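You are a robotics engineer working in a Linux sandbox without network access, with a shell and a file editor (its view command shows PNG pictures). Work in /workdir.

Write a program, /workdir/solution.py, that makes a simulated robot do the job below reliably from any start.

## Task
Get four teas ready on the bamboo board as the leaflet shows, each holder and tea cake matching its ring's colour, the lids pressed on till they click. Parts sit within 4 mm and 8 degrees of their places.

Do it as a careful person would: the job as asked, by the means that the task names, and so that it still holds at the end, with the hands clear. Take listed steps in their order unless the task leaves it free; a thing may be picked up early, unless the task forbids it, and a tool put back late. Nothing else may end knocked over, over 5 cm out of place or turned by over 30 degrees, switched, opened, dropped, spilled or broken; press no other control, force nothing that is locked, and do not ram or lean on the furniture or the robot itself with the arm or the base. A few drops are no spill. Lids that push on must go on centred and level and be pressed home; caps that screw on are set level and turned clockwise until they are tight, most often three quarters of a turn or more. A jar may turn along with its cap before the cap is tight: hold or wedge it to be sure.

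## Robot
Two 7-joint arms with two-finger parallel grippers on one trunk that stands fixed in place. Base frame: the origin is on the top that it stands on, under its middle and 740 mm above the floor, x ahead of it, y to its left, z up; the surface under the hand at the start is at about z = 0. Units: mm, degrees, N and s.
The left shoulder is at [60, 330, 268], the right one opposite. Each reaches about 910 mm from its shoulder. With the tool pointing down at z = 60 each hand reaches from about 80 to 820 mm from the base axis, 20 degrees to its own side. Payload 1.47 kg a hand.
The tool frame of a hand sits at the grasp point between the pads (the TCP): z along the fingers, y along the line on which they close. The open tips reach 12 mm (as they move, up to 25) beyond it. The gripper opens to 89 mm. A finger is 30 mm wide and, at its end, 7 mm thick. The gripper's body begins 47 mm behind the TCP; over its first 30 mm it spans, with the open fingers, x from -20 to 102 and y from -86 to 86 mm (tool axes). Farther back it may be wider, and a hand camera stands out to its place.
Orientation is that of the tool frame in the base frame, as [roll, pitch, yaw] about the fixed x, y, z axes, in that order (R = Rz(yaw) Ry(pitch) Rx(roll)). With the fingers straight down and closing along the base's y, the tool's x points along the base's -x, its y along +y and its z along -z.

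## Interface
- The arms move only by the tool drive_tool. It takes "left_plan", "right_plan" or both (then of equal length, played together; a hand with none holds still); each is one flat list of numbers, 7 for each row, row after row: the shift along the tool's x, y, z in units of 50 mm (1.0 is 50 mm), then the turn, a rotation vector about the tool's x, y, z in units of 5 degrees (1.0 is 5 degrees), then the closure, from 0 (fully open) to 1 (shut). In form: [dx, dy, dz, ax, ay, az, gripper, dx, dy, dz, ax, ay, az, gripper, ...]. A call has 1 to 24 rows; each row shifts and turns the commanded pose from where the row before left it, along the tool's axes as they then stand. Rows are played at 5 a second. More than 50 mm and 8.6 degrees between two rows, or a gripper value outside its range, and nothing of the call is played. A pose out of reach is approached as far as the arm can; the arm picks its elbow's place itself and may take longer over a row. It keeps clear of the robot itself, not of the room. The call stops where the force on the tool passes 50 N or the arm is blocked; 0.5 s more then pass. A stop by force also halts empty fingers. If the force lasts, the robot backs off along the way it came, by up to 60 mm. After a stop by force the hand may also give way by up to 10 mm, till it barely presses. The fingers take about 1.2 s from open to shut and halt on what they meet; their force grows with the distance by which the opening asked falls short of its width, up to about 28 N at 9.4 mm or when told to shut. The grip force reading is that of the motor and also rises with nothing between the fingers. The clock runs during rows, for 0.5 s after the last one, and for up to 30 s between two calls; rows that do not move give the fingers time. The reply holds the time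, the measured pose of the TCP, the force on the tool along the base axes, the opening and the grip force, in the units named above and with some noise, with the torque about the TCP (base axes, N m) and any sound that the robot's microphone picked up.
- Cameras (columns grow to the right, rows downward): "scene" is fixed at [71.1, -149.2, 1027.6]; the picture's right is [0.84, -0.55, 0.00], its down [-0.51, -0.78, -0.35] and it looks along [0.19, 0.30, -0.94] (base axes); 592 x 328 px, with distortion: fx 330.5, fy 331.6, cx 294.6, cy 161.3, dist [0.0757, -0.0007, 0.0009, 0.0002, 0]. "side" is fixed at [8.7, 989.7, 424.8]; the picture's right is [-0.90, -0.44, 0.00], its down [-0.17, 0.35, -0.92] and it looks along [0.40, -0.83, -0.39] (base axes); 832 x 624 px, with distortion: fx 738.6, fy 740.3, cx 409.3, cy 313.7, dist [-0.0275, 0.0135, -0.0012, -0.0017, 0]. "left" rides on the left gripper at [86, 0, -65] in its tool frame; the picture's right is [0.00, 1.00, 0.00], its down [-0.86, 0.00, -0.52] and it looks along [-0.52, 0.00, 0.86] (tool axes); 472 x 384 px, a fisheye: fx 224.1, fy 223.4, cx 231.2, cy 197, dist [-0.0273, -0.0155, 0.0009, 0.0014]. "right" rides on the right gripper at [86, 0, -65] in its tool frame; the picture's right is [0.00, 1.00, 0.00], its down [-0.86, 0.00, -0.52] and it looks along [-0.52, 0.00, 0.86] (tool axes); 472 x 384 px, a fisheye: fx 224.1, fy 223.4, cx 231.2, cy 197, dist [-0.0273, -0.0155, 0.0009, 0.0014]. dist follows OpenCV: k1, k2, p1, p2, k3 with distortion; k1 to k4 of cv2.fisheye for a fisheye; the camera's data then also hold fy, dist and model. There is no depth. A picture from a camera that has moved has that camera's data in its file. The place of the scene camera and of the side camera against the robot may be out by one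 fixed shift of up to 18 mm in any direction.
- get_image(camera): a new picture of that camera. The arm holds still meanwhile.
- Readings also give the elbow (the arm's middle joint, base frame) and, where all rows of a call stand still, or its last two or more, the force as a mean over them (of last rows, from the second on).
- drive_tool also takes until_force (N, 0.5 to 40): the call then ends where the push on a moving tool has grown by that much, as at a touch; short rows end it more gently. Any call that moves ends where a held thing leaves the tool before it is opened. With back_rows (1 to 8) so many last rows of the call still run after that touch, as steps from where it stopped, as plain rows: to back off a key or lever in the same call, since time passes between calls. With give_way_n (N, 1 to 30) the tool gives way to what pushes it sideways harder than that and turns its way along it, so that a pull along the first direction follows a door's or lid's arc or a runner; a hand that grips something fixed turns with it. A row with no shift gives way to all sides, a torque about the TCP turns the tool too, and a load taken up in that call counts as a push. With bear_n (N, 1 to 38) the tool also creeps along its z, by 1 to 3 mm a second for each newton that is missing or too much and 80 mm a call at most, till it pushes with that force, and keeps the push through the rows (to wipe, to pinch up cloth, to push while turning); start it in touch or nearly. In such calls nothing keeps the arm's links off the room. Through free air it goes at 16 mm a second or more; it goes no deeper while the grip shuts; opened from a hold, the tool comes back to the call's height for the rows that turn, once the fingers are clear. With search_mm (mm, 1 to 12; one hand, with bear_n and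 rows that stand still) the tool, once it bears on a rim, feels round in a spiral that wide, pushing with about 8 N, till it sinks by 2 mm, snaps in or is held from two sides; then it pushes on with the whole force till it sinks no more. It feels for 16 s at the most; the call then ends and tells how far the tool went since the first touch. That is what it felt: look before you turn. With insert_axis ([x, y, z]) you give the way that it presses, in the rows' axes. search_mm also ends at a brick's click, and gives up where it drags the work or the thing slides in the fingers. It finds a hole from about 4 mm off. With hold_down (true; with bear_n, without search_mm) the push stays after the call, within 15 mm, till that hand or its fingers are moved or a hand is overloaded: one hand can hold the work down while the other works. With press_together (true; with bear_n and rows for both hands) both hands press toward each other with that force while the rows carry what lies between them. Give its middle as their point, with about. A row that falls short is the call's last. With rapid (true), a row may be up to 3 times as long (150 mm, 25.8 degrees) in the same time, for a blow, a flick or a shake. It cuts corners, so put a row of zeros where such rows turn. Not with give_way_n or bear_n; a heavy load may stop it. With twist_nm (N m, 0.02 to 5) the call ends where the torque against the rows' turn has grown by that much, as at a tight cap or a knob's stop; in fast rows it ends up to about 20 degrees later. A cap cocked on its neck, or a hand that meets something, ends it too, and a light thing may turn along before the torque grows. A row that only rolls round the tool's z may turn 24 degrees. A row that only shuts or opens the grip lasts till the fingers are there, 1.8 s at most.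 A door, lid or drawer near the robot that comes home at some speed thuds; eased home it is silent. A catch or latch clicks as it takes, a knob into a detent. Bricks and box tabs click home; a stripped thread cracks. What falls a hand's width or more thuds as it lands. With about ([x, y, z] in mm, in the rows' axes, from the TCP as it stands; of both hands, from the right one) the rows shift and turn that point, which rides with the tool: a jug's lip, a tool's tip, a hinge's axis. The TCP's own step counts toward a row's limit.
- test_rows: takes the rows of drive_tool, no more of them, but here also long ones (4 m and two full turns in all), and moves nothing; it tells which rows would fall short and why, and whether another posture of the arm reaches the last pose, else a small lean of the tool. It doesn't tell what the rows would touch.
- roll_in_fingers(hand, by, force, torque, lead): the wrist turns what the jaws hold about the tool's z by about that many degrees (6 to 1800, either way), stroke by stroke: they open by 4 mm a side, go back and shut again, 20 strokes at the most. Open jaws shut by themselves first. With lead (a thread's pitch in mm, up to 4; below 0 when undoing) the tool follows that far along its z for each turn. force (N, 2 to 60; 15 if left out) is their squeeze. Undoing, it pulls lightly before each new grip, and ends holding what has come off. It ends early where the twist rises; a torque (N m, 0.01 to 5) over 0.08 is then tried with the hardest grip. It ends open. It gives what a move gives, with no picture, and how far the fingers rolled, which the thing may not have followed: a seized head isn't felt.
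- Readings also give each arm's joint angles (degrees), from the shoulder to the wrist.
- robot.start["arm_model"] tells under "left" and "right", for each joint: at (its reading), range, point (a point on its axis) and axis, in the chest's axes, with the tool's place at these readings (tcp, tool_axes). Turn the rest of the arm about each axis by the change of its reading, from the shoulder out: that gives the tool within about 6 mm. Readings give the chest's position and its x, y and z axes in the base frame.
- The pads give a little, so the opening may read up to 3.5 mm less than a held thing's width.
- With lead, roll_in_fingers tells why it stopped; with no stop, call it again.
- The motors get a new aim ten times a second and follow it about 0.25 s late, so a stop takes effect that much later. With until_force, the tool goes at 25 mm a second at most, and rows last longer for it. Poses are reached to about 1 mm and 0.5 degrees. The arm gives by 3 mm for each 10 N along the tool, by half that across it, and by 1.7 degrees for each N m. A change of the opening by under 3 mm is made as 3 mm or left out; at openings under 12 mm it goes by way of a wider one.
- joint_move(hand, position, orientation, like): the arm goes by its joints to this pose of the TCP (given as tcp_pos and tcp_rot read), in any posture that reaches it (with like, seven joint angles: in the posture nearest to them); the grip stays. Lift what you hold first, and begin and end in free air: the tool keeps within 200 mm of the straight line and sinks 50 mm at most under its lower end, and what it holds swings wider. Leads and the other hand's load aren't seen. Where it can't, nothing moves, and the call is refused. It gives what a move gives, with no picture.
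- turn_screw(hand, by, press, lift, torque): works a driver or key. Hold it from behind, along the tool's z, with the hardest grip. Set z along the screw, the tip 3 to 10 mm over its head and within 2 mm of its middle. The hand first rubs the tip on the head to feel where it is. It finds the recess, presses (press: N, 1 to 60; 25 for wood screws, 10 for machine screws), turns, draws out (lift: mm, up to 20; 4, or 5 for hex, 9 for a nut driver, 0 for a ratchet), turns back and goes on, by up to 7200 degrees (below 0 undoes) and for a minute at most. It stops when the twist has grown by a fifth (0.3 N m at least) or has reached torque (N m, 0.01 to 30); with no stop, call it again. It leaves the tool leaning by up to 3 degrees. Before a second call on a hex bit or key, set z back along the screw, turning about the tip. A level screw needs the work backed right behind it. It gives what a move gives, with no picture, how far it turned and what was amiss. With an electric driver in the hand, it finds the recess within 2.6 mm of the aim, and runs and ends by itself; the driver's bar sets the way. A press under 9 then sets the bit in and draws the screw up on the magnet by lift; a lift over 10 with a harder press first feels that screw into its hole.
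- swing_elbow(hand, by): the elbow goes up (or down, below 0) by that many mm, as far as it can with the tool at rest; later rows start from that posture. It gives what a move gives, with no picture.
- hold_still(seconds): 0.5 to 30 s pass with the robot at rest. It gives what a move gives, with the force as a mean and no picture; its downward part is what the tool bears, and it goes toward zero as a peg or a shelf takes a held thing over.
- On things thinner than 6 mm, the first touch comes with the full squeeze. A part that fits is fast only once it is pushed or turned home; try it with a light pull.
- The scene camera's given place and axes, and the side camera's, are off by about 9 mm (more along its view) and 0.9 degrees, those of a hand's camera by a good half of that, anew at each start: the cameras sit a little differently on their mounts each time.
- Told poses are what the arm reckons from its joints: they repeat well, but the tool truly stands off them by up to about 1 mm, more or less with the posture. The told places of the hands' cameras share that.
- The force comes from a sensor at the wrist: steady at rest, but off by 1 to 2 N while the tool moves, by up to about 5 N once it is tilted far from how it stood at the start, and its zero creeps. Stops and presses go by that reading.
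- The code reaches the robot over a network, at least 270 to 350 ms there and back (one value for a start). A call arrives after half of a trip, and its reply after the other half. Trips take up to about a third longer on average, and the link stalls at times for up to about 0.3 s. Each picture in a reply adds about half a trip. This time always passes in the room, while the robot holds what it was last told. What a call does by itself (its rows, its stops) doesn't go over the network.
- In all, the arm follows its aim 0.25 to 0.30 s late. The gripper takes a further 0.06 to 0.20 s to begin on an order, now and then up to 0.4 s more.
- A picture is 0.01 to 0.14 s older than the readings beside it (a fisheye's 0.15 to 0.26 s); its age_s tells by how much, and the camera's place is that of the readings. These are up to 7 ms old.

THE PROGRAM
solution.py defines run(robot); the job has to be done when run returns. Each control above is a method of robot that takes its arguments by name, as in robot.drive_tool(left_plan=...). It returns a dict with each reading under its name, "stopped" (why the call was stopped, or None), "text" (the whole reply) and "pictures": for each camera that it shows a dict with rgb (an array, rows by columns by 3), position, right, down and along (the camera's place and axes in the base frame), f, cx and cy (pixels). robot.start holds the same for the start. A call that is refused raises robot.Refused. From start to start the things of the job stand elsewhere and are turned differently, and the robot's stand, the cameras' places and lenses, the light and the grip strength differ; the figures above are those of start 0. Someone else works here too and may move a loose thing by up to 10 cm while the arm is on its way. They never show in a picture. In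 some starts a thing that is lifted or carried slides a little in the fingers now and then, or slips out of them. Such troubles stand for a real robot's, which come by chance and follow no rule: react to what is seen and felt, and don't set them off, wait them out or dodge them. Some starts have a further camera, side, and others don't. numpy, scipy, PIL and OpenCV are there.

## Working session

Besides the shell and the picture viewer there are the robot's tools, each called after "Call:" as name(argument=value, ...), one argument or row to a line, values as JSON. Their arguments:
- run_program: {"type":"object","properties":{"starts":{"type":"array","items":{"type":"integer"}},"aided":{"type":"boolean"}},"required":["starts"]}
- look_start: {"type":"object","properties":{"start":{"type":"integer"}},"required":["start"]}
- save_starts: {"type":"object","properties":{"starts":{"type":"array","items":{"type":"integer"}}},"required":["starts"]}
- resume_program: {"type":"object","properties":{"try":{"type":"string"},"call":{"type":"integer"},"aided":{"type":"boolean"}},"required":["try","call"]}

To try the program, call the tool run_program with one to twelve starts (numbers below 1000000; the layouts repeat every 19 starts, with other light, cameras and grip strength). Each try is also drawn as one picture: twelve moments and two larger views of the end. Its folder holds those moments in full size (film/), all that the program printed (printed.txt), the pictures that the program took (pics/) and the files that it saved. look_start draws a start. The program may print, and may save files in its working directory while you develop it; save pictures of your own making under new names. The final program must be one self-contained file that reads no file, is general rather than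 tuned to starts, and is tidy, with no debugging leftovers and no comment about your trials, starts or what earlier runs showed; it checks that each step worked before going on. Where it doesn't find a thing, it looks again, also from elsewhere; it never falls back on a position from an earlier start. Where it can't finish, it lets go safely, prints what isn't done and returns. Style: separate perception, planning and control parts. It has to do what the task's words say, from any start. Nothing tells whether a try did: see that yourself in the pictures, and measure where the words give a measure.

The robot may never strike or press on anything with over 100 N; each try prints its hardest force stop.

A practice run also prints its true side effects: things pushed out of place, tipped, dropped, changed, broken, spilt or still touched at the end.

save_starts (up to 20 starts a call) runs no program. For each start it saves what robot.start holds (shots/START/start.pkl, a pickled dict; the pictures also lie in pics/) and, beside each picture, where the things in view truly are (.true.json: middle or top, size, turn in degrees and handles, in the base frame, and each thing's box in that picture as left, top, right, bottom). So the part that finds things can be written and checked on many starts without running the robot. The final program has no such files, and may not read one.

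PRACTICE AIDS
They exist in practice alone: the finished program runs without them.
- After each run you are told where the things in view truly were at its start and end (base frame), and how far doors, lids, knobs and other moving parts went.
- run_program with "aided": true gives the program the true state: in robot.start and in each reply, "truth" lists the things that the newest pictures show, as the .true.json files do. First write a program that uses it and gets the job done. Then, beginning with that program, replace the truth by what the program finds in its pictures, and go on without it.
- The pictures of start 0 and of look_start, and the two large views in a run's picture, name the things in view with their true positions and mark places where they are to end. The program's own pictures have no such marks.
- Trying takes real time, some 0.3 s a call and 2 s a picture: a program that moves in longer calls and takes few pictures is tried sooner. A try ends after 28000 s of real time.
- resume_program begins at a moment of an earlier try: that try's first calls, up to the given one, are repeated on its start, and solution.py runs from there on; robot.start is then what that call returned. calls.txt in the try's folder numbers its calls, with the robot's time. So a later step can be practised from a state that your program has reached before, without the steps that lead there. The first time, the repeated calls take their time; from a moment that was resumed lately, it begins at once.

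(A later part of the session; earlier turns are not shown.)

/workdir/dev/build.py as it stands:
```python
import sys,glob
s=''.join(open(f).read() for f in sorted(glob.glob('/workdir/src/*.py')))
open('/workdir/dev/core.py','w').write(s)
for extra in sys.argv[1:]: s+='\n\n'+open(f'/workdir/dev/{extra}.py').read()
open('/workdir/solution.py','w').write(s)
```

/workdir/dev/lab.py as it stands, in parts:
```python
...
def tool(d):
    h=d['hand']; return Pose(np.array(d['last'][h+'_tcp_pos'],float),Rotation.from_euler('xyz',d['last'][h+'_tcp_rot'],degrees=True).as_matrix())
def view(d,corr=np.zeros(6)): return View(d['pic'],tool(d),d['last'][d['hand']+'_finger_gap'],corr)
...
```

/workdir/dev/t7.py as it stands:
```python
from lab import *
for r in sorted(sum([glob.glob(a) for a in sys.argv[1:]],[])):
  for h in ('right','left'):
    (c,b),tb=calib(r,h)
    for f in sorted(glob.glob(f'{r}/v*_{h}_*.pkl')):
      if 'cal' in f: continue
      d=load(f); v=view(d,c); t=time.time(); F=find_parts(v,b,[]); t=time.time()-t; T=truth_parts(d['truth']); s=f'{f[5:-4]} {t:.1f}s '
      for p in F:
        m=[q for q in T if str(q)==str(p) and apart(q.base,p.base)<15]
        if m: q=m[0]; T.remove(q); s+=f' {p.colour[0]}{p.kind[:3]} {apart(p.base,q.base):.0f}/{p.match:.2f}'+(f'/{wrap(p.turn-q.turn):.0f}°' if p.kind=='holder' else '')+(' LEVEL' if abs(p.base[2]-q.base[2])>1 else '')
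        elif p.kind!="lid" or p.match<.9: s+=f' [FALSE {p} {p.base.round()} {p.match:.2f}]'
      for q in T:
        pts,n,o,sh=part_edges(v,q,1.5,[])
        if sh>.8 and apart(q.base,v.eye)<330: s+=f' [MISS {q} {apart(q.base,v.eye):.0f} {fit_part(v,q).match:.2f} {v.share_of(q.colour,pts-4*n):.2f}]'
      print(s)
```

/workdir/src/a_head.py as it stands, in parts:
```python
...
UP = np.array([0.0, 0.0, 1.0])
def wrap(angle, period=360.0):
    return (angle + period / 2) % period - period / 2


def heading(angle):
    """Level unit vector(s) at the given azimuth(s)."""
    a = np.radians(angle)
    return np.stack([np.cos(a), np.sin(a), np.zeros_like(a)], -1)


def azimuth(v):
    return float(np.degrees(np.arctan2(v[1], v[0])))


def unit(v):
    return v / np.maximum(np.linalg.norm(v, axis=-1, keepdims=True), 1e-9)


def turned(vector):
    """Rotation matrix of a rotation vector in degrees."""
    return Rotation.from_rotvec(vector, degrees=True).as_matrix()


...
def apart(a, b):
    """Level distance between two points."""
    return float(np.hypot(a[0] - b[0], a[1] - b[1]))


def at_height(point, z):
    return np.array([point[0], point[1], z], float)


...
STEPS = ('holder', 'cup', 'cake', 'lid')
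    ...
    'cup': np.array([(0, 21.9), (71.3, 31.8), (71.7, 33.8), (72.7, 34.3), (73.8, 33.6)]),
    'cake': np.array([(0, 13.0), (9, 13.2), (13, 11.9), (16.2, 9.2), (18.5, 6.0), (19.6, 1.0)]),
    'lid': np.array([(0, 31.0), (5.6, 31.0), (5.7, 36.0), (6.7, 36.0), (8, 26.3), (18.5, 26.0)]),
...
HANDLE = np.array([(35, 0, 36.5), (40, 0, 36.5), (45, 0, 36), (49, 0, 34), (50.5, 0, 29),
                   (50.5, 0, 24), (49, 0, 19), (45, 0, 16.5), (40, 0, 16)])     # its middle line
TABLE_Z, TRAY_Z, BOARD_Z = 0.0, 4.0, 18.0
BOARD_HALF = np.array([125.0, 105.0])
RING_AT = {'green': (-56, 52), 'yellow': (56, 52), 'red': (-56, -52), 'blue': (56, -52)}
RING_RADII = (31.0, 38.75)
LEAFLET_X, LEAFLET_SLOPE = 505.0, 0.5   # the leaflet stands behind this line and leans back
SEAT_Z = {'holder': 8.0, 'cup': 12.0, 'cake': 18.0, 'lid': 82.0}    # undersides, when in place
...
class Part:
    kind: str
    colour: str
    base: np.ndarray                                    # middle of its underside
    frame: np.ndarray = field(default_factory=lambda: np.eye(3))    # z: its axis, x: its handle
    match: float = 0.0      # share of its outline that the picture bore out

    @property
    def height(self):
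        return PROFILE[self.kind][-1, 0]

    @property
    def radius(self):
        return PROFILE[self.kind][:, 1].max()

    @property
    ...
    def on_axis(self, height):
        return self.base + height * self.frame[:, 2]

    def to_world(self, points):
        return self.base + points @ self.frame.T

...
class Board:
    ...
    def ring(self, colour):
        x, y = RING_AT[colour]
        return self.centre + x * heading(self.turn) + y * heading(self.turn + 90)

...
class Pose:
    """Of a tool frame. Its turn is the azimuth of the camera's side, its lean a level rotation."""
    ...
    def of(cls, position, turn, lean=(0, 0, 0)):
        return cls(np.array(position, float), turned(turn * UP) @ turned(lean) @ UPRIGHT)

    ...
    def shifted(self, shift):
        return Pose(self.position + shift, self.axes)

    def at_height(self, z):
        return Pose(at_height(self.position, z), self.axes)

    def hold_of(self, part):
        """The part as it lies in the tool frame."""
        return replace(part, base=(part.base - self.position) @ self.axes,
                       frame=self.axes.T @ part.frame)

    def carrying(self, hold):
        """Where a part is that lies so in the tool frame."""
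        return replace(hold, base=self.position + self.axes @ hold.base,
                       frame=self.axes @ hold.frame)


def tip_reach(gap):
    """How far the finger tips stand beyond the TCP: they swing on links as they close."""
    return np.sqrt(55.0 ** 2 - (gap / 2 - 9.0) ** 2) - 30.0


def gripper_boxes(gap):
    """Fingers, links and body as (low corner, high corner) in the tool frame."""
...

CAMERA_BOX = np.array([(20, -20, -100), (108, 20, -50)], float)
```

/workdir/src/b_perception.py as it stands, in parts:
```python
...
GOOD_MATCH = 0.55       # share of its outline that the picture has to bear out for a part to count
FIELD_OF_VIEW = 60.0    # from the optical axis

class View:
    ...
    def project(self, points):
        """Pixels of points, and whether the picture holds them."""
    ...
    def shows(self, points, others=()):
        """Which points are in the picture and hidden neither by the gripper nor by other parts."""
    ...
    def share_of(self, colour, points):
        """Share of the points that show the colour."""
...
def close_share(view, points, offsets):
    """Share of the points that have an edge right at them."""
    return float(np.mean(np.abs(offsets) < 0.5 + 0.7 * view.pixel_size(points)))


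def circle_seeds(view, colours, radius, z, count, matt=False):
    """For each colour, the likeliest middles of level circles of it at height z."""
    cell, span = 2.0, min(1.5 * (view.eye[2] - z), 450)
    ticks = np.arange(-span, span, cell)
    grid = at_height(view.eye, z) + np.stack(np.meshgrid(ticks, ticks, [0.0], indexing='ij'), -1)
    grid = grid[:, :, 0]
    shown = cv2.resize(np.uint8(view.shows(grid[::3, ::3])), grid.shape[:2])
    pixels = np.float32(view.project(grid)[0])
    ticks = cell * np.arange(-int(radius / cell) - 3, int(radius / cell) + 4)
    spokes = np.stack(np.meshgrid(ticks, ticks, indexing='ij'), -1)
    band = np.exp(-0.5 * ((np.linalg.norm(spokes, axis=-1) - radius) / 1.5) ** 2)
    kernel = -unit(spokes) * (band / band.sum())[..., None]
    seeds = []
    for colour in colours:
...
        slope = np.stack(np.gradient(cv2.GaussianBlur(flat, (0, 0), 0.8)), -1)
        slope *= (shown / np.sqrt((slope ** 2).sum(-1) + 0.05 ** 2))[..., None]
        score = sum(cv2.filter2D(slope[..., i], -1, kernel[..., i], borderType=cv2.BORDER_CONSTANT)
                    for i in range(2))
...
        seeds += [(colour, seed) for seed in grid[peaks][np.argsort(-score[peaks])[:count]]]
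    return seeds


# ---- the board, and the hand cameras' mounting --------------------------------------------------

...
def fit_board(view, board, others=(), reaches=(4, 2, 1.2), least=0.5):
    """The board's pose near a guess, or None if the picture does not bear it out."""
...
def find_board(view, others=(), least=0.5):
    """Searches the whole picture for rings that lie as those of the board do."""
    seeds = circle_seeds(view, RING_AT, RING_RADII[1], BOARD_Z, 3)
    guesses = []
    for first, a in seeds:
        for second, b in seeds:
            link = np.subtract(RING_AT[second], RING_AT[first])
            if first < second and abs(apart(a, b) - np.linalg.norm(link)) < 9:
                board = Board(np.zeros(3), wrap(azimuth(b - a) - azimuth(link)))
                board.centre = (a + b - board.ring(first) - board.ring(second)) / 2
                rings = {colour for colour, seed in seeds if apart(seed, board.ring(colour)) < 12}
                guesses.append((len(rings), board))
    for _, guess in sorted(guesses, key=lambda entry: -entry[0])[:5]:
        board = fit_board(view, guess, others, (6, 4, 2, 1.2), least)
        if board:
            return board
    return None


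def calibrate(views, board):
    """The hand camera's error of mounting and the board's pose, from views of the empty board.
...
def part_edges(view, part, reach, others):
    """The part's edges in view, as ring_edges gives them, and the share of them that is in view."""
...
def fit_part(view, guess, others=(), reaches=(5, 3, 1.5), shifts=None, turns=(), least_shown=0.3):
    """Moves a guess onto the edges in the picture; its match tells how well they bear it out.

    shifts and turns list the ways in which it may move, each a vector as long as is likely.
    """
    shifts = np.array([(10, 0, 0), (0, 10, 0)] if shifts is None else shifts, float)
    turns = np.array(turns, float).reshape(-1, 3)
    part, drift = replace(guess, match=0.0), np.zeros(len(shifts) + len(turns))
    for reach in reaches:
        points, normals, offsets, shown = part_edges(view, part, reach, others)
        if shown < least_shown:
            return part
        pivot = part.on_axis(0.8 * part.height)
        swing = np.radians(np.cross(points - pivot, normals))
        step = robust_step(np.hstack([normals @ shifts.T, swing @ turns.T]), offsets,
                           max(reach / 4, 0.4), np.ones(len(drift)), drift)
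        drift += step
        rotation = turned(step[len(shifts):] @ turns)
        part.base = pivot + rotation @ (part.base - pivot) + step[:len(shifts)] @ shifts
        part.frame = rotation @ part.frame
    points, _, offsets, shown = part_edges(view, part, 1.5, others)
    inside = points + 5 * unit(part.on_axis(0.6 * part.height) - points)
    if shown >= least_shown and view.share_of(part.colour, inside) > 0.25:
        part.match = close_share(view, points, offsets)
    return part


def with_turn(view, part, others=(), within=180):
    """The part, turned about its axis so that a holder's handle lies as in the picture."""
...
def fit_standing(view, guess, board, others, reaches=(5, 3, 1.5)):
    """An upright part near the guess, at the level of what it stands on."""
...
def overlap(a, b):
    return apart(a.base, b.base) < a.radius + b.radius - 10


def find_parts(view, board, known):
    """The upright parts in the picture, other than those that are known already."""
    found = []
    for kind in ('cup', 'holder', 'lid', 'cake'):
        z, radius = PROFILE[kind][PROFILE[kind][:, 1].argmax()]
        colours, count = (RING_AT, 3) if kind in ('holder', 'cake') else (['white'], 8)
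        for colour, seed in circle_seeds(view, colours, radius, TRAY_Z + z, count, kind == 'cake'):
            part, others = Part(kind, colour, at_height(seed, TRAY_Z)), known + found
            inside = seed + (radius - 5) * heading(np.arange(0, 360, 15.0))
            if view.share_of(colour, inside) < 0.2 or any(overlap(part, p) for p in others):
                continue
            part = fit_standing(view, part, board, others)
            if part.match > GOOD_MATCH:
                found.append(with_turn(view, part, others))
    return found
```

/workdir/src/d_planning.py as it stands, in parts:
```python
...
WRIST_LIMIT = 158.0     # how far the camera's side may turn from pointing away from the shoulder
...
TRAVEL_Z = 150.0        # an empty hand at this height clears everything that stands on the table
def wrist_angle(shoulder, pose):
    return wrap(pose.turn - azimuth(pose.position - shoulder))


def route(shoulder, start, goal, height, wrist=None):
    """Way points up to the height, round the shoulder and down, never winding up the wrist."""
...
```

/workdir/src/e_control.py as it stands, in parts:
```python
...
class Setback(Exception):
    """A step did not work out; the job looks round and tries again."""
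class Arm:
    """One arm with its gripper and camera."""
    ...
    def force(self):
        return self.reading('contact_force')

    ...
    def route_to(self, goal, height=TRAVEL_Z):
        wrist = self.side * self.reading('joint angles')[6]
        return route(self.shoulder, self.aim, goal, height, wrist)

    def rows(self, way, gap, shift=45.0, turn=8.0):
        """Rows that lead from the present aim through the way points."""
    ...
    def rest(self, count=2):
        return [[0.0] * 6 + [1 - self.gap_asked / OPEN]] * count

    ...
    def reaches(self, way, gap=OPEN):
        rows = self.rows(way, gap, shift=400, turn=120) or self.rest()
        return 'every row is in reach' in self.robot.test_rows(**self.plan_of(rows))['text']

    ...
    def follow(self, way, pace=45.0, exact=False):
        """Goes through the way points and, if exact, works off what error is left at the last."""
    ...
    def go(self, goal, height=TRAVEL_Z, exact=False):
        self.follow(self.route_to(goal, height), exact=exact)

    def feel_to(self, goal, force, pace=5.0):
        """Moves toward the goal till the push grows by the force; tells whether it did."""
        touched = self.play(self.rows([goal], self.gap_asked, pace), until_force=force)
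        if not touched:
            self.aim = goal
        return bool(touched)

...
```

View /tmp/m.png

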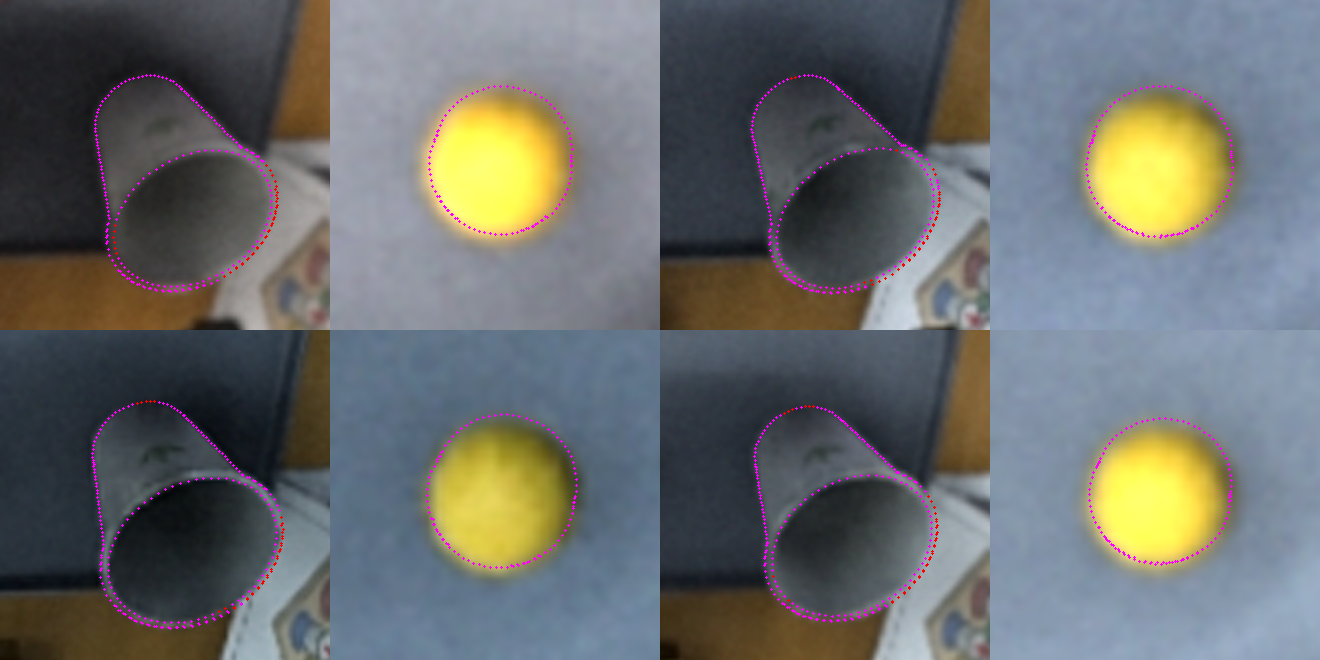

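```bash
cd /workdir && python3 - <<'EOF'
s=open('src/a_head.py').read()
s=s.replace("[(0, 13.0), (9, 13.2),","[(0, 12.2), (9, 13.2),")
open('src/a_head.py','w').write(s)
s=open('src/b_perception.py').read()
a=s.index('def circle_seeds'); b=s.index('# ---- the board, and')
s=s[:a]+'''def circle_seeds(view, colours, circles, count, matt=False):
    """For each colour, the likeliest places of a thing that shows these level circles.

    A circle is (height, radius, weight); the colour falls outward across it if its weight is over 0.
    """
    cell, span = 2.0, min(1.4 * view.eye[2], SEARCH_RANGE) + 40
    ticks = np.arange(-span, span, cell)
    grid = at_height(view.eye, 0) + np.stack(np.meshgrid(ticks, ticks, 0, indexing='ij'), -1)[:, :, 0]
    ticks = cell * np.arange(-22, 23)
    spokes = np.stack(np.meshgrid(ticks, ticks, indexing='ij'), -1)
    scores = dict.fromkeys(colours, 0.0)
    for z, radius, weight in circles:
        shown = cv2.resize(np.uint8(view.shows(grid[::3, ::3] + z * UP)), grid.shape[:2])
        pixels = np.float32(view.project(grid + z * UP)[0])
        band = np.exp(-0.5 * ((np.linalg.norm(spokes, axis=-1) - radius) / 1.5) ** 2)
        kernel = -weight * unit(spokes) * (band / band.sum())[..., None]
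        for colour in colours:
            flat = cv2.remap(view.features['matt ' * matt + colour], pixels, None, cv2.INTER_LINEAR)
            slope = np.stack(np.gradient(cv2.GaussianBlur(flat, (0, 0), 0.8)), -1)
            slope *= (shown / np.sqrt((slope ** 2).sum(-1) + 0.04 ** 2))[..., None]
            for i in range(2):
                scores[colour] += cv2.filter2D(slope[..., i], -1, kernel[..., i],
                                               borderType=cv2.BORDER_CONSTANT)
    seeds = []
    for colour, score in scores.items():
        peaks = (score == maximum_filter(score, 7)) & (score > 0.2) & (grid[..., 0] < LEAFLET_X)
        seeds += [(colour, seed) for seed in grid[peaks][np.argsort(-score[peaks])[:count]]]
    return seeds


'''+s[b:]
s=s.replace("circle_seeds(view, RING_AT, RING_RADII[1], BOARD_Z, 3)","circle_seeds(view, RING_AT, [(BOARD_Z, RING_RADII[1], 1)], 3)")
s=s.replace("board.centre = (a + b - board.ring(first) - board.ring(second)) / 2","board.centre = at_height((a + b - board.ring(first) - board.ring(second)) / 2, BOARD_Z)")
a=s.index('def find_parts')
s=s[:a]+'''def find_parts(view, board, known):
    """The upright parts in the picture, other than those that are known already."""
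    found = []
    for kind, circles in TELLING_CIRCLES.items():
        colours, count = (RING_AT, 3) if kind in ('holder', 'cake') else (['white'], 8)
        z, radius, _ = circles[0]
        for colour, seed in circle_seeds(view, colours, circles, count, matt=kind == 'cake'):
            part, others = Part(kind, colour, at_height(seed, TRAY_Z)), known + found
            inside = at_height(seed, z) + (radius - 5) * heading(np.arange(0, 360, 15.0))
            if view.share_of(colour, inside) < 0.2 or any(overlap(part, p) for p in others):
                continue
            part = fit_standing(view, part, board, others)
            if part.match > GOOD_MATCH:
                found.append(with_turn(view, part, others))
    return found
'''
s=s.replace("FIELD_OF_VIEW = 60.0 ",'''# Circles by which a part that stands on a tray is told, as (height, radius, weight).
TELLING_CIRCLES = {'cup': [(77, 34.5, 0.6), (77, 30.5, -0.4), (4, 22, 0.8)],
                   'holder': [(45.5, 31.2, 1)], 'lid': [(10, 36, 1)], 'cake': [(13, 13.2, 1)]}
SEARCH_RANGE = 300.0    # round the point under the camera
FIELD_OF_VIEW = 60.0 ''')
open('src/b_perception.py','w').write(s)
EOF
python3 dev/build.py collect; python3 dev/t7.py 'runs/011_*' | grep -E "tray|FALSE|MISS"
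```

```text
011_start0/v005_right_tray 1.6s  wcup 3/0.80 wcup 4/0.65 rhol 2/0.75/-2° wlid 2/1.00 gcak 1/0.78 bcak 2/0.82 [MISS yellow holder 209 0.53 0.12]
011_start0/v012_left_tray 1.3s  wcup 2/0.78 wcup 3/0.73 ghol 3/0.64/2° bhol 3/0.62/0° LEVEL wlid 3/1.00 wlid 4/1.00 ycak 3/0.92 rcak 3/1.00
011_start0/v013_left_near 1.1s  ghol 3/0.78/-2° wlid 2/1.00 wlid 4/1.00 [FALSE white lid [18. -1.  0.] 0.62] gcak 4/0.92 ycak 2/0.61 rcak 4/1.00 bcak 2/1.00 [MISS yellow holder 255 0.48 0.64]
011_start12/v005_right_tray 1.0s  wcup 1/0.79 wcup 0/0.85 yhol 2/0.75/3° rhol 0/0.99/-3° wlid 1/1.00 gcak 0/0.95 bcak 0/1.00
011_start12/v012_left_tray 0.9s  wcup 1/0.74 wcup 2/0.75 ghol 2/0.73/133° bhol 1/0.76/4° wlid 1/1.00 wlid 3/0.99 ycak 2/0.89 rcak 2/1.00
011_start5/v005_right_tray 0.9s  wcup 0/0.87 wcup 1/0.79 yhol 1/0.83/3° rhol 1/0.99/-2° wlid 0/1.00 gcak 1/0.89 bcak 1/1.00
011_start5/v012_left_tray 0.9s  wcup 1/0.82 wcup 1/0.80 ghol 2/0.82/-2° bhol 1/0.92/2° wlid 1/1.00 wlid 2/0.99 ycak 2/0.95 rcak 1/1.00
011_start5/v014_left_outer 0.9s  ghol 2/0.71/0° bhol 1/0.92/1° wlid 2/1.00 wlid 1/1.00 [FALSE white lid [-19. 756.   0.] 0.65] ycak 2/0.94 rcak 1/1.00
011_start9/v005_right_tray 1.0s  wcup 1/0.86 wcup 1/0.80 yhol 2/0.77/3° rhol 1/0.97/-3° wlid 2/1.00 gcak 1/0.99 bcak 2/1.00
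011_start9/v012_left_tray 1.0s  wcup 2/0.80 wcup 1/0.83 ghol 1/0.99/-1° bhol 2/0.85/4° wlid 3/1.00 wlid 2/1.00 ycak 3/0.96 rcak 3/1.00
011_start9/v014_left_outer 0.9s  ghol 2/0.97/0° bhol 2/0.85/1° wlid 3/1.00 wlid 2/1.00 [FALSE white lid [-16. 745.   0.] 0.82] ycak 1/0.93 rcak 2/1.00 [FALSE blue cake [149. 386.   4.] 0.61]
```

```bash
cd /workdir && python3 - <<'EOF'
s=open('src/a_head.py').read()
s=s.replace("""the picture bore out
""","""the picture bore out
    seen_from: float = np.inf       # distance of the camera that took that picture
""",1)
s=s.replace("CAMERA_BOX = np.array([(20, -20, -100), (108, 20, -50)], float)","""CAMERA_AT = np.array([86.0, 0.0, -65.0])
CAMERA_AND_WRIST = np.array([((20, -20, -100), (108, 20, -50)), ((-45, -45, -260), (45, 45, -120))])""")
open('src/a_head.py','w').write(s)
s=open('src/b_perception.py').read()
s=s.replace("""        part.match = close_share(view, points, offsets)
""","""        part.match = close_share(view, points, offsets)
        part.seen_from = float(np.linalg.norm(part.base - view.eye))
""")
s=s.replace("(score > 0.2) & (grid[..., 0] < LEAFLET_X)","(score > 0.2) & in_work_area(grid)")
s=s.replace('''def circle_seeds(''','''def in_work_area(points):
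    x, y = points[..., 0], points[..., 1]
    return (x > -20) & (x < LEAFLET_X) & (np.abs(y) < 680) & (np.hypot(x, y) > 70)


def circle_seeds(''')
s+='''

def fit_held(view, hold):
    """How a part lies in the fingers now, given how it lay; None if it is not seen there."""
    x, y, z = view.tool.axes.T
    if hold.kind == 'cake':
        ways = dict(shifts=(4 * x, y, 0.3 * z))
    else:
        ways = dict(shifts=(4 * x, y, 2 * z), turns=(0.5 * x, 2 * y))
    part = fit_part(view, view.tool.carrying(hold), least_shown=0.2, **ways)
    return view.tool.hold_of(with_turn(view, part, within=20)) if part.match > 0.5 else None


class Scene:
    """What is known to stand where."""

    def __init__(self):
        self.board = None
        self.loose = []
        self.placed = {}    # by kind and ring

    def parts(self, *but):
        return [part for part in self.loose + list(self.placed.values()) if part not in but]

    def stack(self, ring):
        return [self.placed[kind, ring] for kind in STEPS if (kind, ring) in self.placed]

    def update(self, view):
        """Finds the loose parts in a picture and forgets those that are plainly gone."""
        for part in list(self.loose):
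            others = self.parts(part)
            if apart(part.base, view.eye) > 260 or part_edges(view, part, 1.5, others)[3] < 0.7:
                continue
            seen = fit_standing(view, part, self.board, others)
            if seen.match < 0.35:
                self.loose.remove(part)
            elif seen.match > GOOD_MATCH and (seen.seen_from < 1.1 * part.seen_from
                                              or apart(seen.base, part.base) > 5):
                self.loose[self.loose.index(part)] = with_turn(view, seen, others)
        self.loose += find_parts(view, self.board, self.parts())

    def supply(self, kind, ring):
        """The loose parts that would do for a ring; of a coloured kind, only the surest one."""
        parts = [p for p in self.loose if p.kind == kind and p.colour in (ring, 'white')]
        parts.sort(key=lambda part: part.seen_from / 1000 - part.match)
        lacking = 4 - sum(key[0] == kind for key in self.placed)
        return parts[:1 if kind in ('holder', 'cake') else lacking]

    def seat(self, part, ring, turn):
        """The part as it is to stand at the ring, on what is there already."""
        below = {'cup': 'holder', 'cake': 'cup', 'lid': 'cup'}.get(part.kind)
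        middle = self.placed[below, ring].base if below else self.board.ring(ring)
        return replace(part, base=at_height(middle, SEAT_Z[part.kind]), frame=turned(turn * UP))

    def refit_board(self, view, hiding=()):
        board = fit_board(view, self.board, self.parts() + list(hiding), least=0.4)
        if board:
            self.move_board(board)
        return board is not None

    def move_board(self, board):
        spin = turned((board.turn - self.board.turn) * UP)
        for part in self.placed.values():
            part.base = board.centre + spin @ (part.base - self.board.centre)
            part.frame = spin @ part.frame
        self.board = board

    def refit_placed(self, view, kind, ring, hiding=()):
        """Measures a placed part anew; tells whether it was found in its place."""
        part = self.placed[kind, ring]
        others = self.parts(*self.stack(ring)) + list(hiding)
        if kind == 'cup':
            others.append(self.placed['holder', ring])
        seen = fit_part(view, part, others, reaches=(8, 5, 3, 1.5))
        if seen.match > 0.5:
            self.placed[kind, ring] = with_turn(view, seen, others)
        return seen.match > 0.5
'''
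open('src/b_perception.py','w').write(s)
EOF
cat >> src/d_planning.py <<'EOF'


@dataclass
class Grip:
    """How a kind of part is taken."""
    wide: float         # opening on the way down
    shut: float         # opening that is asked for, to hold it
    width: float        # opening when it is held
    contact: float      # height on the part at which the pads bear
    overlap: float      # how far the tips reach below that
    most_lean: int
    aside: float        # how far the hand keeps back from the seat while the camera measures it


GRIP = {'holder': Grip(78, 54, 60, 40, 17, 30, 0), 'cup': Grip(84, 61, 62, 72, 14.5, 20, 40),
        'cake': Grip(44, 22, 26.5, 8, 5, 10, 75), 'lid': Grip(62, 46, 52.4, 14, 6, 10, 75)}
CAKE_DROP = 35.0    # the fingers fit into a cup till the cake is so far above its bottom


@dataclass
class Transfer:
    part: Part
    ring: str
    grasp: Pose
    turn: float     # of the part when it is in place


def grasp_pose(part, turn, lean=0.0):
    grip = GRIP[part.kind]
    pose = Pose.of(part.on_axis(grip.contact), turn, (0, lean, 0))
    overlap = grip.overlap - 15 * np.tan(np.radians(abs(lean)))
    return pose.shifted((overlap - tip_reach(grip.width)) * pose.axes[:, 2])


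def release_pose(hold, seat):
    """The tool's pose that brings a held part to its seat."""
    axes = seat.frame @ hold.frame.T
    if hold.kind == 'cake':
        axes = Pose.of(seat.base, Pose(seat.base, axes).turn).axes
    return Pose(seat.base - axes @ hold.base + (hold.kind == 'cake') * CAKE_DROP * UP, axes)


def carry_height(hold):
    """Height of the tool at which a held part passes over the cups."""
    return max(TRAVEL_Z, 100 + hold.base[2])


def beside(pose, kind, z):
    """The pose at height z from which the camera looks down on the place under the given one."""
    return pose.at_height(z).shifted(-GRIP[kind].aside * heading(pose.turn))


def column(middle, radius, top):
    """Points on the wall and the top of an upright cylinder."""
    spokes = heading(np.linspace(0, 360, int(radius) + 6, endpoint=False))
    rings = [(radius, z) for z in np.arange(top, 0, -8.0)] + [(radius / 2, top)]
    return np.vstack([at_height(middle, z) + r * spokes for r, z in rings])


def handle_points(part):
    return part.to_world(np.vstack([HANDLE + (dx, dy, 2) for dx in (-3, 3) for dy in (-4, 4)]))


def obstacle_points(parts, board, shoulders):
    """Points on all that a hand must keep clear of: parts, board, leaflet, mast and pedestals."""
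    points = [column(part.base, part.radius, part.base[2] + part.height) for part in parts]
    points += [handle_points(part) for part in parts if part.kind == 'holder']
    points += [column(shoulder, 50, 270) for shoulder in shoulders]
    points += [column((0, 0), 35, 330), column((0, 0), 58, 110), column((55, 0), 32, 110)]
    y, z = np.meshgrid(board.centre[1] + np.arange(-260, 261, 12.0), np.arange(0, 280, 12.0))
    points.append(np.stack([LEAFLET_X + LEAFLET_SLOPE * z, y, z], -1).reshape(-1, 3))
    corners = BOARD_HALF * [(1, 1), (1, -1), (-1, -1), (-1, 1), (1, 1)]
    corners = board.centre + corners @ heading(np.array([board.turn, board.turn + 90]))
    points += [np.linspace(a, b, 32) for a, b in zip(corners, corners[1:])]
    return np.vstack(points)


def clearance(pose, gap, obstacles):
    boxes = np.concatenate([gripper_boxes(gap), CAMERA_AND_WRIST])[:, :, None]
    local = (obstacles - pose.position) @ pose.axes
    local = local[(np.abs(local - (30, 0, -110)) < (100, 110, 170)).all(1)]
    outside = np.maximum(boxes[:, 0] - local, local - boxes[:, 1]).clip(0)
    return np.sqrt((outside ** 2).sum(-1).min(initial=400))


def awkwardness(shoulder, pose, gaps, obstacles):
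    """What speaks against a pose: a wound wrist, little room, a folded arm; inf if it won't do."""
    wrist = abs(wrist_angle(shoulder, pose))
    if wrist > WRIST_LIMIT:
        return np.inf
    room = min(clearance(pose, gap, obstacles) for gap in gaps)
    folded = max(165 - apart(pose.position - 150 * pose.axes[:, 2], shoulder), 0)
    return (wrist / 150) ** 4 + 6 / min(room, 15) + folded / 8 if room > 2.5 else np.inf


def transfers(scene, part, ring, shoulder, shoulders):
    """Ways for one arm to take a part and set it in its place, the best first."""
    grip, options = GRIP[part.kind], []
    at_source = obstacle_points(scene.parts(part), scene.board, shoulders)
    if part.kind == 'holder':
        at_source = np.vstack([at_source, handle_points(part)])
    at_seat = obstacle_points(scene.parts(part, *scene.stack(ring)), scene.board, shoulders)
    inward = azimuth(scene.board.centre - scene.board.ring(ring))

    def trouble_at_seat(grasp, turn):
        hold = grasp.hold_of(part)
        release = release_pose(hold, scene.seat(part, ring, turn))
        look = beside(release, part.kind, carry_height(hold))
        return (awkwardness(shoulder, release, [grip.wide], at_seat)
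                + awkwardness(shoulder, look, [grip.width], at_seat)
                + (part.kind == 'lid') * abs(wrap(release.turn - inward)) / 60)

    turns = np.arange(0, 360, 10.0)
    for lean in range(-grip.most_lean, grip.most_lean + 1, 10):
        grasps = [grasp_pose(part, turn, lean) for turn in turns]
        if part.kind != 'holder':
            troubles = [trouble_at_seat(grasps[0], part.turn + spin) for spin in turns]
        for grasp in grasps:
            cost = abs(lean) / 7 + awkwardness(shoulder, grasp, (grip.wide, grip.width), at_source)
            if np.isinf(cost):
                continue
            if part.kind == 'holder':
                turn = scene.board.turn
                cost += trouble_at_seat(grasp, turn)
            else:
                turn = part.turn + turns[np.argmin(troubles)] - grasp.turn
                cost += min(troubles)
            options.append((cost, Transfer(part, ring, grasp, turn)))
    return [option for cost, option in sorted(options, key=lambda o: o[0]) if np.isfinite(cost)]


def way_on(shoulder, scene, transfer):
    """Way points from the grasp to the place."""
    hold = transfer.grasp.hold_of(transfer.part)
    release = release_pose(hold, scene.seat(transfer.part, transfer.ring, transfer.turn))
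    height = carry_height(hold)
    look = beside(release, hold.kind, height)
    return route(shoulder, transfer.grasp, look, height) + [release.at_height(height), release]
EOF
cat > src/f_job.py <<'EOF'


# =================================================================================================
# The job
# =================================================================================================

class Job:
    def __init__(self, robot):
        self.arms = [Arm(robot, 'right'), Arm(robot, 'left')]
        self.arm = None     # the one at work; the other is parked
        self.scene = Scene()

    # ---- getting to know the table ----------------------------------------------------------

    def park(self, arm):
        arm.go(Pose.of((330, 560 * arm.side, 260), 90 * arm.side))

    def use(self, arm):
        if arm is not self.arm:
            for other in self.arms:
                if other is not arm:
                    self.park(other)
            self.arm = arm

    def look_from(self, pose):
        self.arm.go(pose)
        return self.arm.look()

    def locate_board(self):
        for y in (20, 160, -120):
            view = self.look_from(Pose.of((300, y, 260), 90 * self.arm.side))
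            board = find_board(view, least=0.3)
            if board:
                return board
        raise Setback('the board is not to be seen')

    def calibrate_camera(self):
        """Finds how the camera sits on the hand, from views of the board all round."""
        arm, board = self.arm, self.scene.board or self.locate_board()
        views = []
        for wrist, across, z in ((-110, -45, 130), (0, 0, 200), (0, 50, 130), (110, 45, 130)):
            turn = azimuth(board.centre - arm.shoulder) - wrist * arm.side
            place = at_height(board.centre + across * heading(turn + 90), z)
            views.append(self.look_from(Pose.of(place, turn)))
        correction, board = calibrate(views, board)
        if correction is None:
            raise Setback('the views of the board disagree')
        arm.correction, self.scene.board = correction, board

    def survey(self):
        """Looks over the working arm's half of the table."""
        side, middle = self.arm.side, self.scene.board.centre[1]
        for place, turn in (((320, middle + 330 * side, 260), 90 * side),
                            ((230, middle + 170 * side, 220), 0)):
            self.scene.update(self.look_from(Pose.of(place, turn)))

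    # ---- taking a part ----------------------------------------------------------------------

    def nearest_arm(self, part):
        return min(self.arms, key=lambda arm: apart(arm.shoulder, part.base))

    def next_pair(self, kind):
        """The loose part of that kind and the ring that are handiest now."""
        scene = self.scene
        pairs = [(part, ring) for ring in RING_AT if (kind, ring) not in scene.placed
                 for part in scene.supply(kind, ring)]
        if not pairs:
            raise Setback(f'a {kind} is not to be seen')
        return min(pairs, key=lambda pair: apart(pair[0].base, scene.board.ring(pair[1]))
                   + 1000 * (self.nearest_arm(pair[0]) is not self.arm))

    def plan(self, part, ring):
        shoulders = [arm.shoulder for arm in self.arms]
        for arm in sorted(self.arms, key=lambda arm: apart(arm.shoulder, part.base)):
            self.use(arm)
            for transfer in transfers(self.scene, part, ring, arm.shoulder, shoulders)[:40]:
                way = arm.route_to(transfer.grasp) + way_on(arm.shoulder, self.scene, transfer)
                if arm.reaches(way, GRIP[part.kind].wide):
                    return transfer
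        raise Setback(f'no hand can take the {part}')

    def approach(self, kind):
        """Brings a hand over a part that it has just seen there, and gives the plan for it."""
        looked_at = None
        for _ in range(5):
            transfer = self.plan(*self.next_pair(kind))
            self.arm.gap_asked = GRIP[kind].wide
            self.arm.go(transfer.grasp.at_height(TRAVEL_Z), exact=True)
            if looked_at is not None and apart(looked_at, transfer.part.base) < 20:
                return transfer
            looked_at = transfer.part.base
            self.scene.update(self.arm.look())
        raise Setback(f'the {kind} does not stay where it was seen')

    def take(self, transfer):
        """Takes the part and lifts it; gives how it lies in the hand."""
        arm, scene, part = self.arm, self.scene, transfer.part
        grip = GRIP[part.kind]
        if arm.feel_to(transfer.grasp, force=5):
            raise Setback(f'something is in the way to the {part}')
        arm.follow([transfer.grasp], exact=True)
        view = arm.look()
        seen = fit_part(view, part, scene.parts(part), least_shown=0.2)
        hold = arm.pose.hold_of(with_turn(view, seen, within=20))
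        if seen.match < 0.4 or apart(seen.base, part.base) > 6:
            raise Setback(f'the {part} is not between the fingers')
        arm.grip(grip.shut)
        hold.base[1] = 0
        scene.loose.remove(part)
        arm.follow([transfer.grasp.shifted(15 * UP)], pace=8)
        arm.follow([transfer.grasp.at_height(carry_height(hold))], pace=25)
        return self.check_hold(arm.look(), hold)

    def check_hold(self, view, hold):
        seen = fit_held(view, hold)
        if seen is None:
            raise Setback(f'the {hold} is not in the hand')
        return seen

    # ---- putting it in place ----------------------------------------------------------------

    def release_pose(self, transfer, hold):
        return release_pose(hold, self.scene.seat(hold, transfer.ring, transfer.turn))

    def carry(self, transfer, hold):
        """Carries the part to just above its seat, measuring both; gives how it lies in the hand."""
        arm, scene, kind = self.arm, self.scene, hold.kind
        height = carry_height(hold)
        arm.go(beside(self.release_pose(transfer, hold), kind, height), height)
        view = arm.look()
        hold = self.check_hold(view, hold)
        hiding = [view.tool.carrying(hold)]
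        found = scene.refit_board(view, hiding)
        if kind != 'holder':
            found = scene.refit_placed(view, 'holder' if kind == 'cup' else 'cup', transfer.ring,
                                       hiding)
        if not found:
            raise Setback(f'the place for the {hold} is not where it was')
        arm.follow([self.release_pose(transfer, hold).at_height(height)], exact=True)
        for _ in range(3):
            above = self.release_pose(transfer, hold).shifted(ENTRY[kind] * UP)
            if arm.feel_to(above, force=5):
                raise Setback(f'something is in the way of the {hold}')
            arm.follow([above], exact=True)
            if kind == 'lid':
                break
            hold = self.check_hold(arm.look(), hold)
            if apart(self.release_pose(transfer, hold).position, above.position) < 0.8:
                break
        return hold

    def set_down(self, transfer, hold):
        arm, kind = self.arm, hold.kind
        goal = self.release_pose(transfer, hold)
        arm.follow([goal.at_height(arm.aim.position[2])], exact=True)
        blocked = arm.feel_to(goal.shifted(4 * UP), force=4, pace=3)
        if blocked:
            raise Setback(f'the {hold} does not go in')
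        if kind == 'cake':
            arm.feel_to(goal, force=3, pace=1.5)
            arm.grip(29)
            arm.grip(14)
        else:
            arm.feel_to(goal.shifted(-UP), force=3, pace=1.2)
            if kind == 'lid':
                self.press_home()
            arm.grip(GRIP[kind].wide)
        self.scene.placed[kind, transfer.ring] = self.scene.seat(hold, transfer.ring, transfer.turn)
        arm.follow([goal.shifted(25 * UP)], pace=8)

    def press_home(self):
        """Presses down in steps, keeping the hand from wandering, till the lid clicks."""
        arm = self.arm
        arm.heard, start, idle = '', arm.pose, arm.force[2]
        for _ in range(16):
            drift = at_height(start.position - arm.pose.position, 0)
            arm.nudge(0.8 * drift - 2 * UP)
            if 'snap' in arm.heard or arm.force[2] - idle > 32:
                break
        arm.aim = arm.aim.at_height(arm.aim.position[2])
        arm.follow([start.at_height(arm.pose.position[2] + 0.5)])
        if 'snap' not in arm.heard:
            raise Setback('the lid does not click')

    def check_placed(self, kind, ring):
        arm, scene = self.arm, self.scene
        over = Pose.of(at_height(scene.board.ring(ring), TRAVEL_Z), arm.aim.turn)
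        view = self.look_from(beside(over, kind, TRAVEL_Z))
        scene.refit_board(view)
        if kind == 'cake':
            scene.refit_placed(view, 'cup', ring)
        if not scene.refit_placed(view, kind, ring):
            raise Setback(f'the {kind} at the {ring} ring is not in place')

    def centre_cake(self, ring):
        """Slides a cake that came to rest off the middle there, under the shut finger tips."""
        arm, scene = self.arm, self.scene
        for _ in range(4):
            cake, cup, middle = scene.placed['cake', ring], scene.placed['cup', ring], scene.board.ring(ring)
            if apart(cake.base, middle) < 2 and apart(cake.base, cup.base) < 2:
                return
            touch = Pose.of(cake.on_axis(cake.height + tip_reach(0)), arm.aim.turn)
            arm.grip(0)
            arm.go(touch.at_height(125), 125, exact=True)
            arm.feel_to(touch.shifted(5 * UP), force=4)
            arm.feel_to(touch.shifted(-4 * UP), force=3, pace=1.2)
            shift = at_height(middle - cake.base, 0)
            play = 1.4 * unit(at_height(cup.base - cake.base, 0))
            arm.follow([arm.aim.shifted(shift + play), arm.aim.shifted(shift)], pace=1.5)
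            arm.follow([arm.aim.shifted(8 * UP), touch.at_height(125)], pace=8)
            self.check_placed('cake', ring)

    def run(self):
        for arm in self.arms:
            self.use(arm)
            self.calibrate_camera()
            self.survey()
        for kind in STEPS:
            while any((kind, ring) not in self.scene.placed for ring in RING_AT):
                transfer = self.approach(kind)
                hold = self.carry(transfer, self.take(transfer))
                self.set_down(transfer, hold)
                self.check_placed(kind, transfer.ring)
                if kind == 'cake':
                    self.centre_cake(transfer.ring)
        self.park(self.arm)


ENTRY = {'holder': 18.0, 'cup': 46.0, 'cake': 43.0, 'lid': 12.0}


def run(robot):
    Job(robot).run()
EOF
cat >> src/e_control.py <<'EOF'

    def nudge(self, shift):
        goal = self.aim.shifted(shift)
        if not self.play(self.rows([goal], self.gap_asked) + self.rest()):
            self.aim = goal
EOF
cat > dev/tap.py <<'EOF'
import pickle, traceback
np.set_printoptions(precision=1,suppress=True,linewidth=200)
LOG=open('log.txt','w')
def log(*a): print(*a,file=LOG,flush=True)
class Tap:
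    """records every picture with readings and truth"""
    def __init__(s,robot): s.r=robot; s.n=0; s.last=robot.start; s.truth=None; s.job=None
    def __getattr__(s,k): return getattr(s.r,k)
    def drive_tool(s,**kw):
        s.last=L=s.r.drive_tool(**kw); h='left' if 'left_plan' in kw else 'right'
        if L['stopped'] or L.get('heard') or 'until_force' in kw or len(kw[h+'_plan'])<=21:
            log('      drive',h,len(kw[h+'_plan'])//7,{k:v for k,v in kw.items() if 'plan' not in k} or '',L[h+'_tcp_pos'],'F',L[h+'_contact_force'],'gap',L[h+'_finger_gap'],L[h+'_finger_force'],'t',L['time'],L['stopped'] or '',L.get('heard') or '')
        return L
    def test_rows(s,**kw):
        r=s.r.test_rows(**kw)
        if 'every row is in reach' not in r['text']: log('      test',r['text'][:230].replace('\n',' '))
        return r
    def get_image(s,camera):
        r=s.r.get_image(camera=camera); s.truth=r.get('truth')
        arm=[a for a in s.job.arms if a.name==camera]
        pickle.dump(dict(pic=r['pictures'][camera],hand=camera,corr=arm and arm[0].correction,stack=list(STACK),scene=pickle.dumps(dump_scene(s.job.scene)),last={k:v for k,v in s.last.items() if k not in('pictures','truth')},truth=s.truth),open(f'v{s.n:03d}_{camera}_{STACK[-1] if STACK else ""}.pkl','wb'))
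        log('      pic',s.n,s.last[camera+'_tcp_pos'] if arm else ''); s.n+=1
        return r
def dump_scene(sc): return dict(board=sc.board and vars(sc.board),loose=[vars(p) for p in sc.loose],placed={k:vars(p) for k,p in sc.placed.items()})
STACK=[]; TAP=None
def true_of(p):
    best=None
    for t in TAP.truth or []:
        if p.kind in t['name'] and t['name'].startswith(p.colour) and ('guest' in t['name'])==(p.kind=='cup'):
            c=np.array(t['centre'],float)
            if p.kind=='holder': c-=12*heading(t['yaw'])
            e=p.on_axis(p.height/2)-c
            if best is None or np.linalg.norm(e)<np.linalg.norm(best[0]): best=(e,t)
    if best is None or np.linalg.norm(best[0])>60: return ''
    e,t=best
    return f' err {e} tilt {t["tilt"]}'+(f' dturn {wrap(p.turn-t["yaw"]):.1f}' if p.kind=='holder' else '')
def show(p): return f'{p} {p.base} turn {p.turn:.0f} tilt {p.tilt:.1f} match {p.match:.2f}'+true_of(p)
def traced(cls,name,after=None):
    f=getattr(cls,name)
    def g(self,*a,**k):
        if not after: log('  '*len(STACK)+name,*[x for x in a if isinstance(x,(str,Part))],f't={TAP.last["time"]}')
        if name not in('look_from','use'): STACK.append(name)
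        try: r=f(self,*a,**k)
        except Setback as e: log('   SETBACK in',name,e); raise
        finally:
            if name not in('look_from','use'): STACK.pop()
        if after: after(self,r,*a)
        return r
    setattr(cls,name,g)
_run=run
def run(robot):
    global TAP
    TAP=Tap(robot); init=Job.__init__
    def new(self,robot): init(self,robot); TAP.job=self
    Job.__init__=new
    AFTER=dict(plan=lambda j,t,*a: log('    plan',j.arm.name,show(t.part),t.ring,f'turn {t.grasp.turn:.0f} lean {t.grasp.lean[1]:.0f} -> {wrap(t.turn-t.part.turn+t.grasp.turn):.0f}'),
       check_hold=lambda j,h,v,*a: log('    hold',h.base,show(v.tool.carrying(h))),
       check_placed=lambda j,r,k,ring: log('    placed',show(j.scene.placed[k,ring]),'off ring',(j.scene.placed[k,ring].base-j.scene.board.ring(ring))[:2]),
       calibrate_camera=lambda j,r: log('    calibrated',j.arm.name,np.round(j.arm.correction,2).tolist(),j.scene.board),
       survey=lambda j,*r: [log('    loose',show(p)) for p in j.scene.loose])
    for n,f in list(vars(Job).items()):
        if callable(f) and not n.startswith('_') and n not in ('run','nearest_arm','next_pair','release_pose','look_from','use','park'): traced(Job,n,AFTER.get(n))
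    traced(Scene,'refit_placed',lambda s,r,v,k,ring,*a: log('    refit',r,show(s.placed[k,ring])) if (k,ring) in s.placed else 0)
    traced(Scene,'refit_board',lambda s,r,*a: log('    board',r,s.board.centre,round(s.board.turn,1)))
    try: _run(TAP)
    except Exception: print(traceback.format_exc()[-700:]); log(traceback.format_exc())
EOF
python3 dev/build.py tap; python3 -c "import ast;ast.parse(open('solution.py').read())"
```

```text
(no output)
```

Call:
run_program(
  starts=[2],
  aided=true,
)

```text
start 2: the program ran to its end; ended at 220 s after 123 calls; force stops 0; side effects: tea holder green is still touched; picture: runs/012_start2/film.png
truly, at the start (base frame, mm): bamboo cup board middle [295.0, 40.0, 9.0], turned -90.0 degrees; blue cup holder middle [107.0, 144.0, 21.0], turned 136.0 degrees; white guest cup middle [452.0, 415.0, 41.0], turned -130.0 degrees; blue tea cake middle [380.0, -260.0, 14.0], turned 0.0 degrees; green cup holder middle [224.0, 365.0, 25.0], turned 97.0 degrees; white guest cup middle [452.0, 265.0, 41.0], turned -50.0 degrees; green tea cake middle [300.0, -260.0, 14.0], turned 0.0 degrees; yellow cup holder middle [231.0, -180.0, 25.0], turned 75.0 degrees; white guest cup middle [452.0, -185.0, 41.0], turned -130.0 degrees; yellow tea cake middle [300.0, 340.0, 14.0], turned 0.0 degrees; red cup holder middle [231.0, -340.0, 25.0], turned -75.0 degrees; white guest cup middle [452.0, -335.0, 41.0], turned -50.0 degrees; red tea cake middle [380.0, 340.0, 14.0], turned 0.0 degrees; white cup lid middle [340.0, 428.0, 13.0], turned 0.0 degrees; white cup lid middle [340.0, 252.0, 13.0], turned 0.0 degrees; white cup lid middle [340.0, -172.0, 13.0], turned 0.0 degrees
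truly, at the end (base frame, mm): bamboo cup board middle [295.0, 40.0, 9.0], turned -90.0 degrees; blue cup holder middle [245.0, -30.0, 29.0], turned -87.0 degrees; white guest cup middle [452.0, 415.0, 41.0], turned -130.0 degrees; blue tea cake middle [380.0, -260.0, 14.0], turned 0.0 degrees; green cup holder middle [348.0, 79.0, 38.0], turned -90.0 degrees; white guest cup middle [452.0, 265.0, 41.0], turned -50.0 degrees; green tea cake middle [300.0, -260.0, 14.0], turned 0.0 degrees; yellow cup holder middle [231.0, -180.0, 25.0], turned 75.0 degrees; white guest cup middle [452.0, -185.0, 41.0], turned -130.0 degrees; yellow tea cake middle [300.0, 340.0, 14.0], turned 0.0 degrees; red cup holder middle [231.0, -340.0, 25.0], turned -75.0 degrees; white guest cup middle [452.0, -335.0, 41.0], turned -50.0 degrees; red tea cake middle [380.0, 340.0, 14.0], turned 0.0 degrees; white cup lid middle [340.0, 428.0, 13.0], turned 0.0 degrees; white cup lid middle [340.0, 252.0, 13.0], turned 0.0 degrees; white cup lid middle [340.0, -172.0, 13.0], turned 0.0 degrees
Traceback (most recent call last):
  File "solution.py", line 1263, in run
    try: _run(TAP)
         ~~~~^^^^^
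  File "solution.py", line 1196, in run
    Job(robot).run()
    ~~~~~~~~~~~~~~^^
  File "solution.py", line 1185, in run
    self.set_down(transfer, hold)
    ~~~~~~~~~~~~~^^^^^^^^^^^^^^^^
  File "solution.py", line 1241, in g
    try: r=f(self,*a,**k)
           ~^^^^^^^^^^^^^
  File "solution.py", line 1121, in set_down
    raise Setback(f'the {hold} does not go in')
<run_path>.Setback: the green holder does not go in
```

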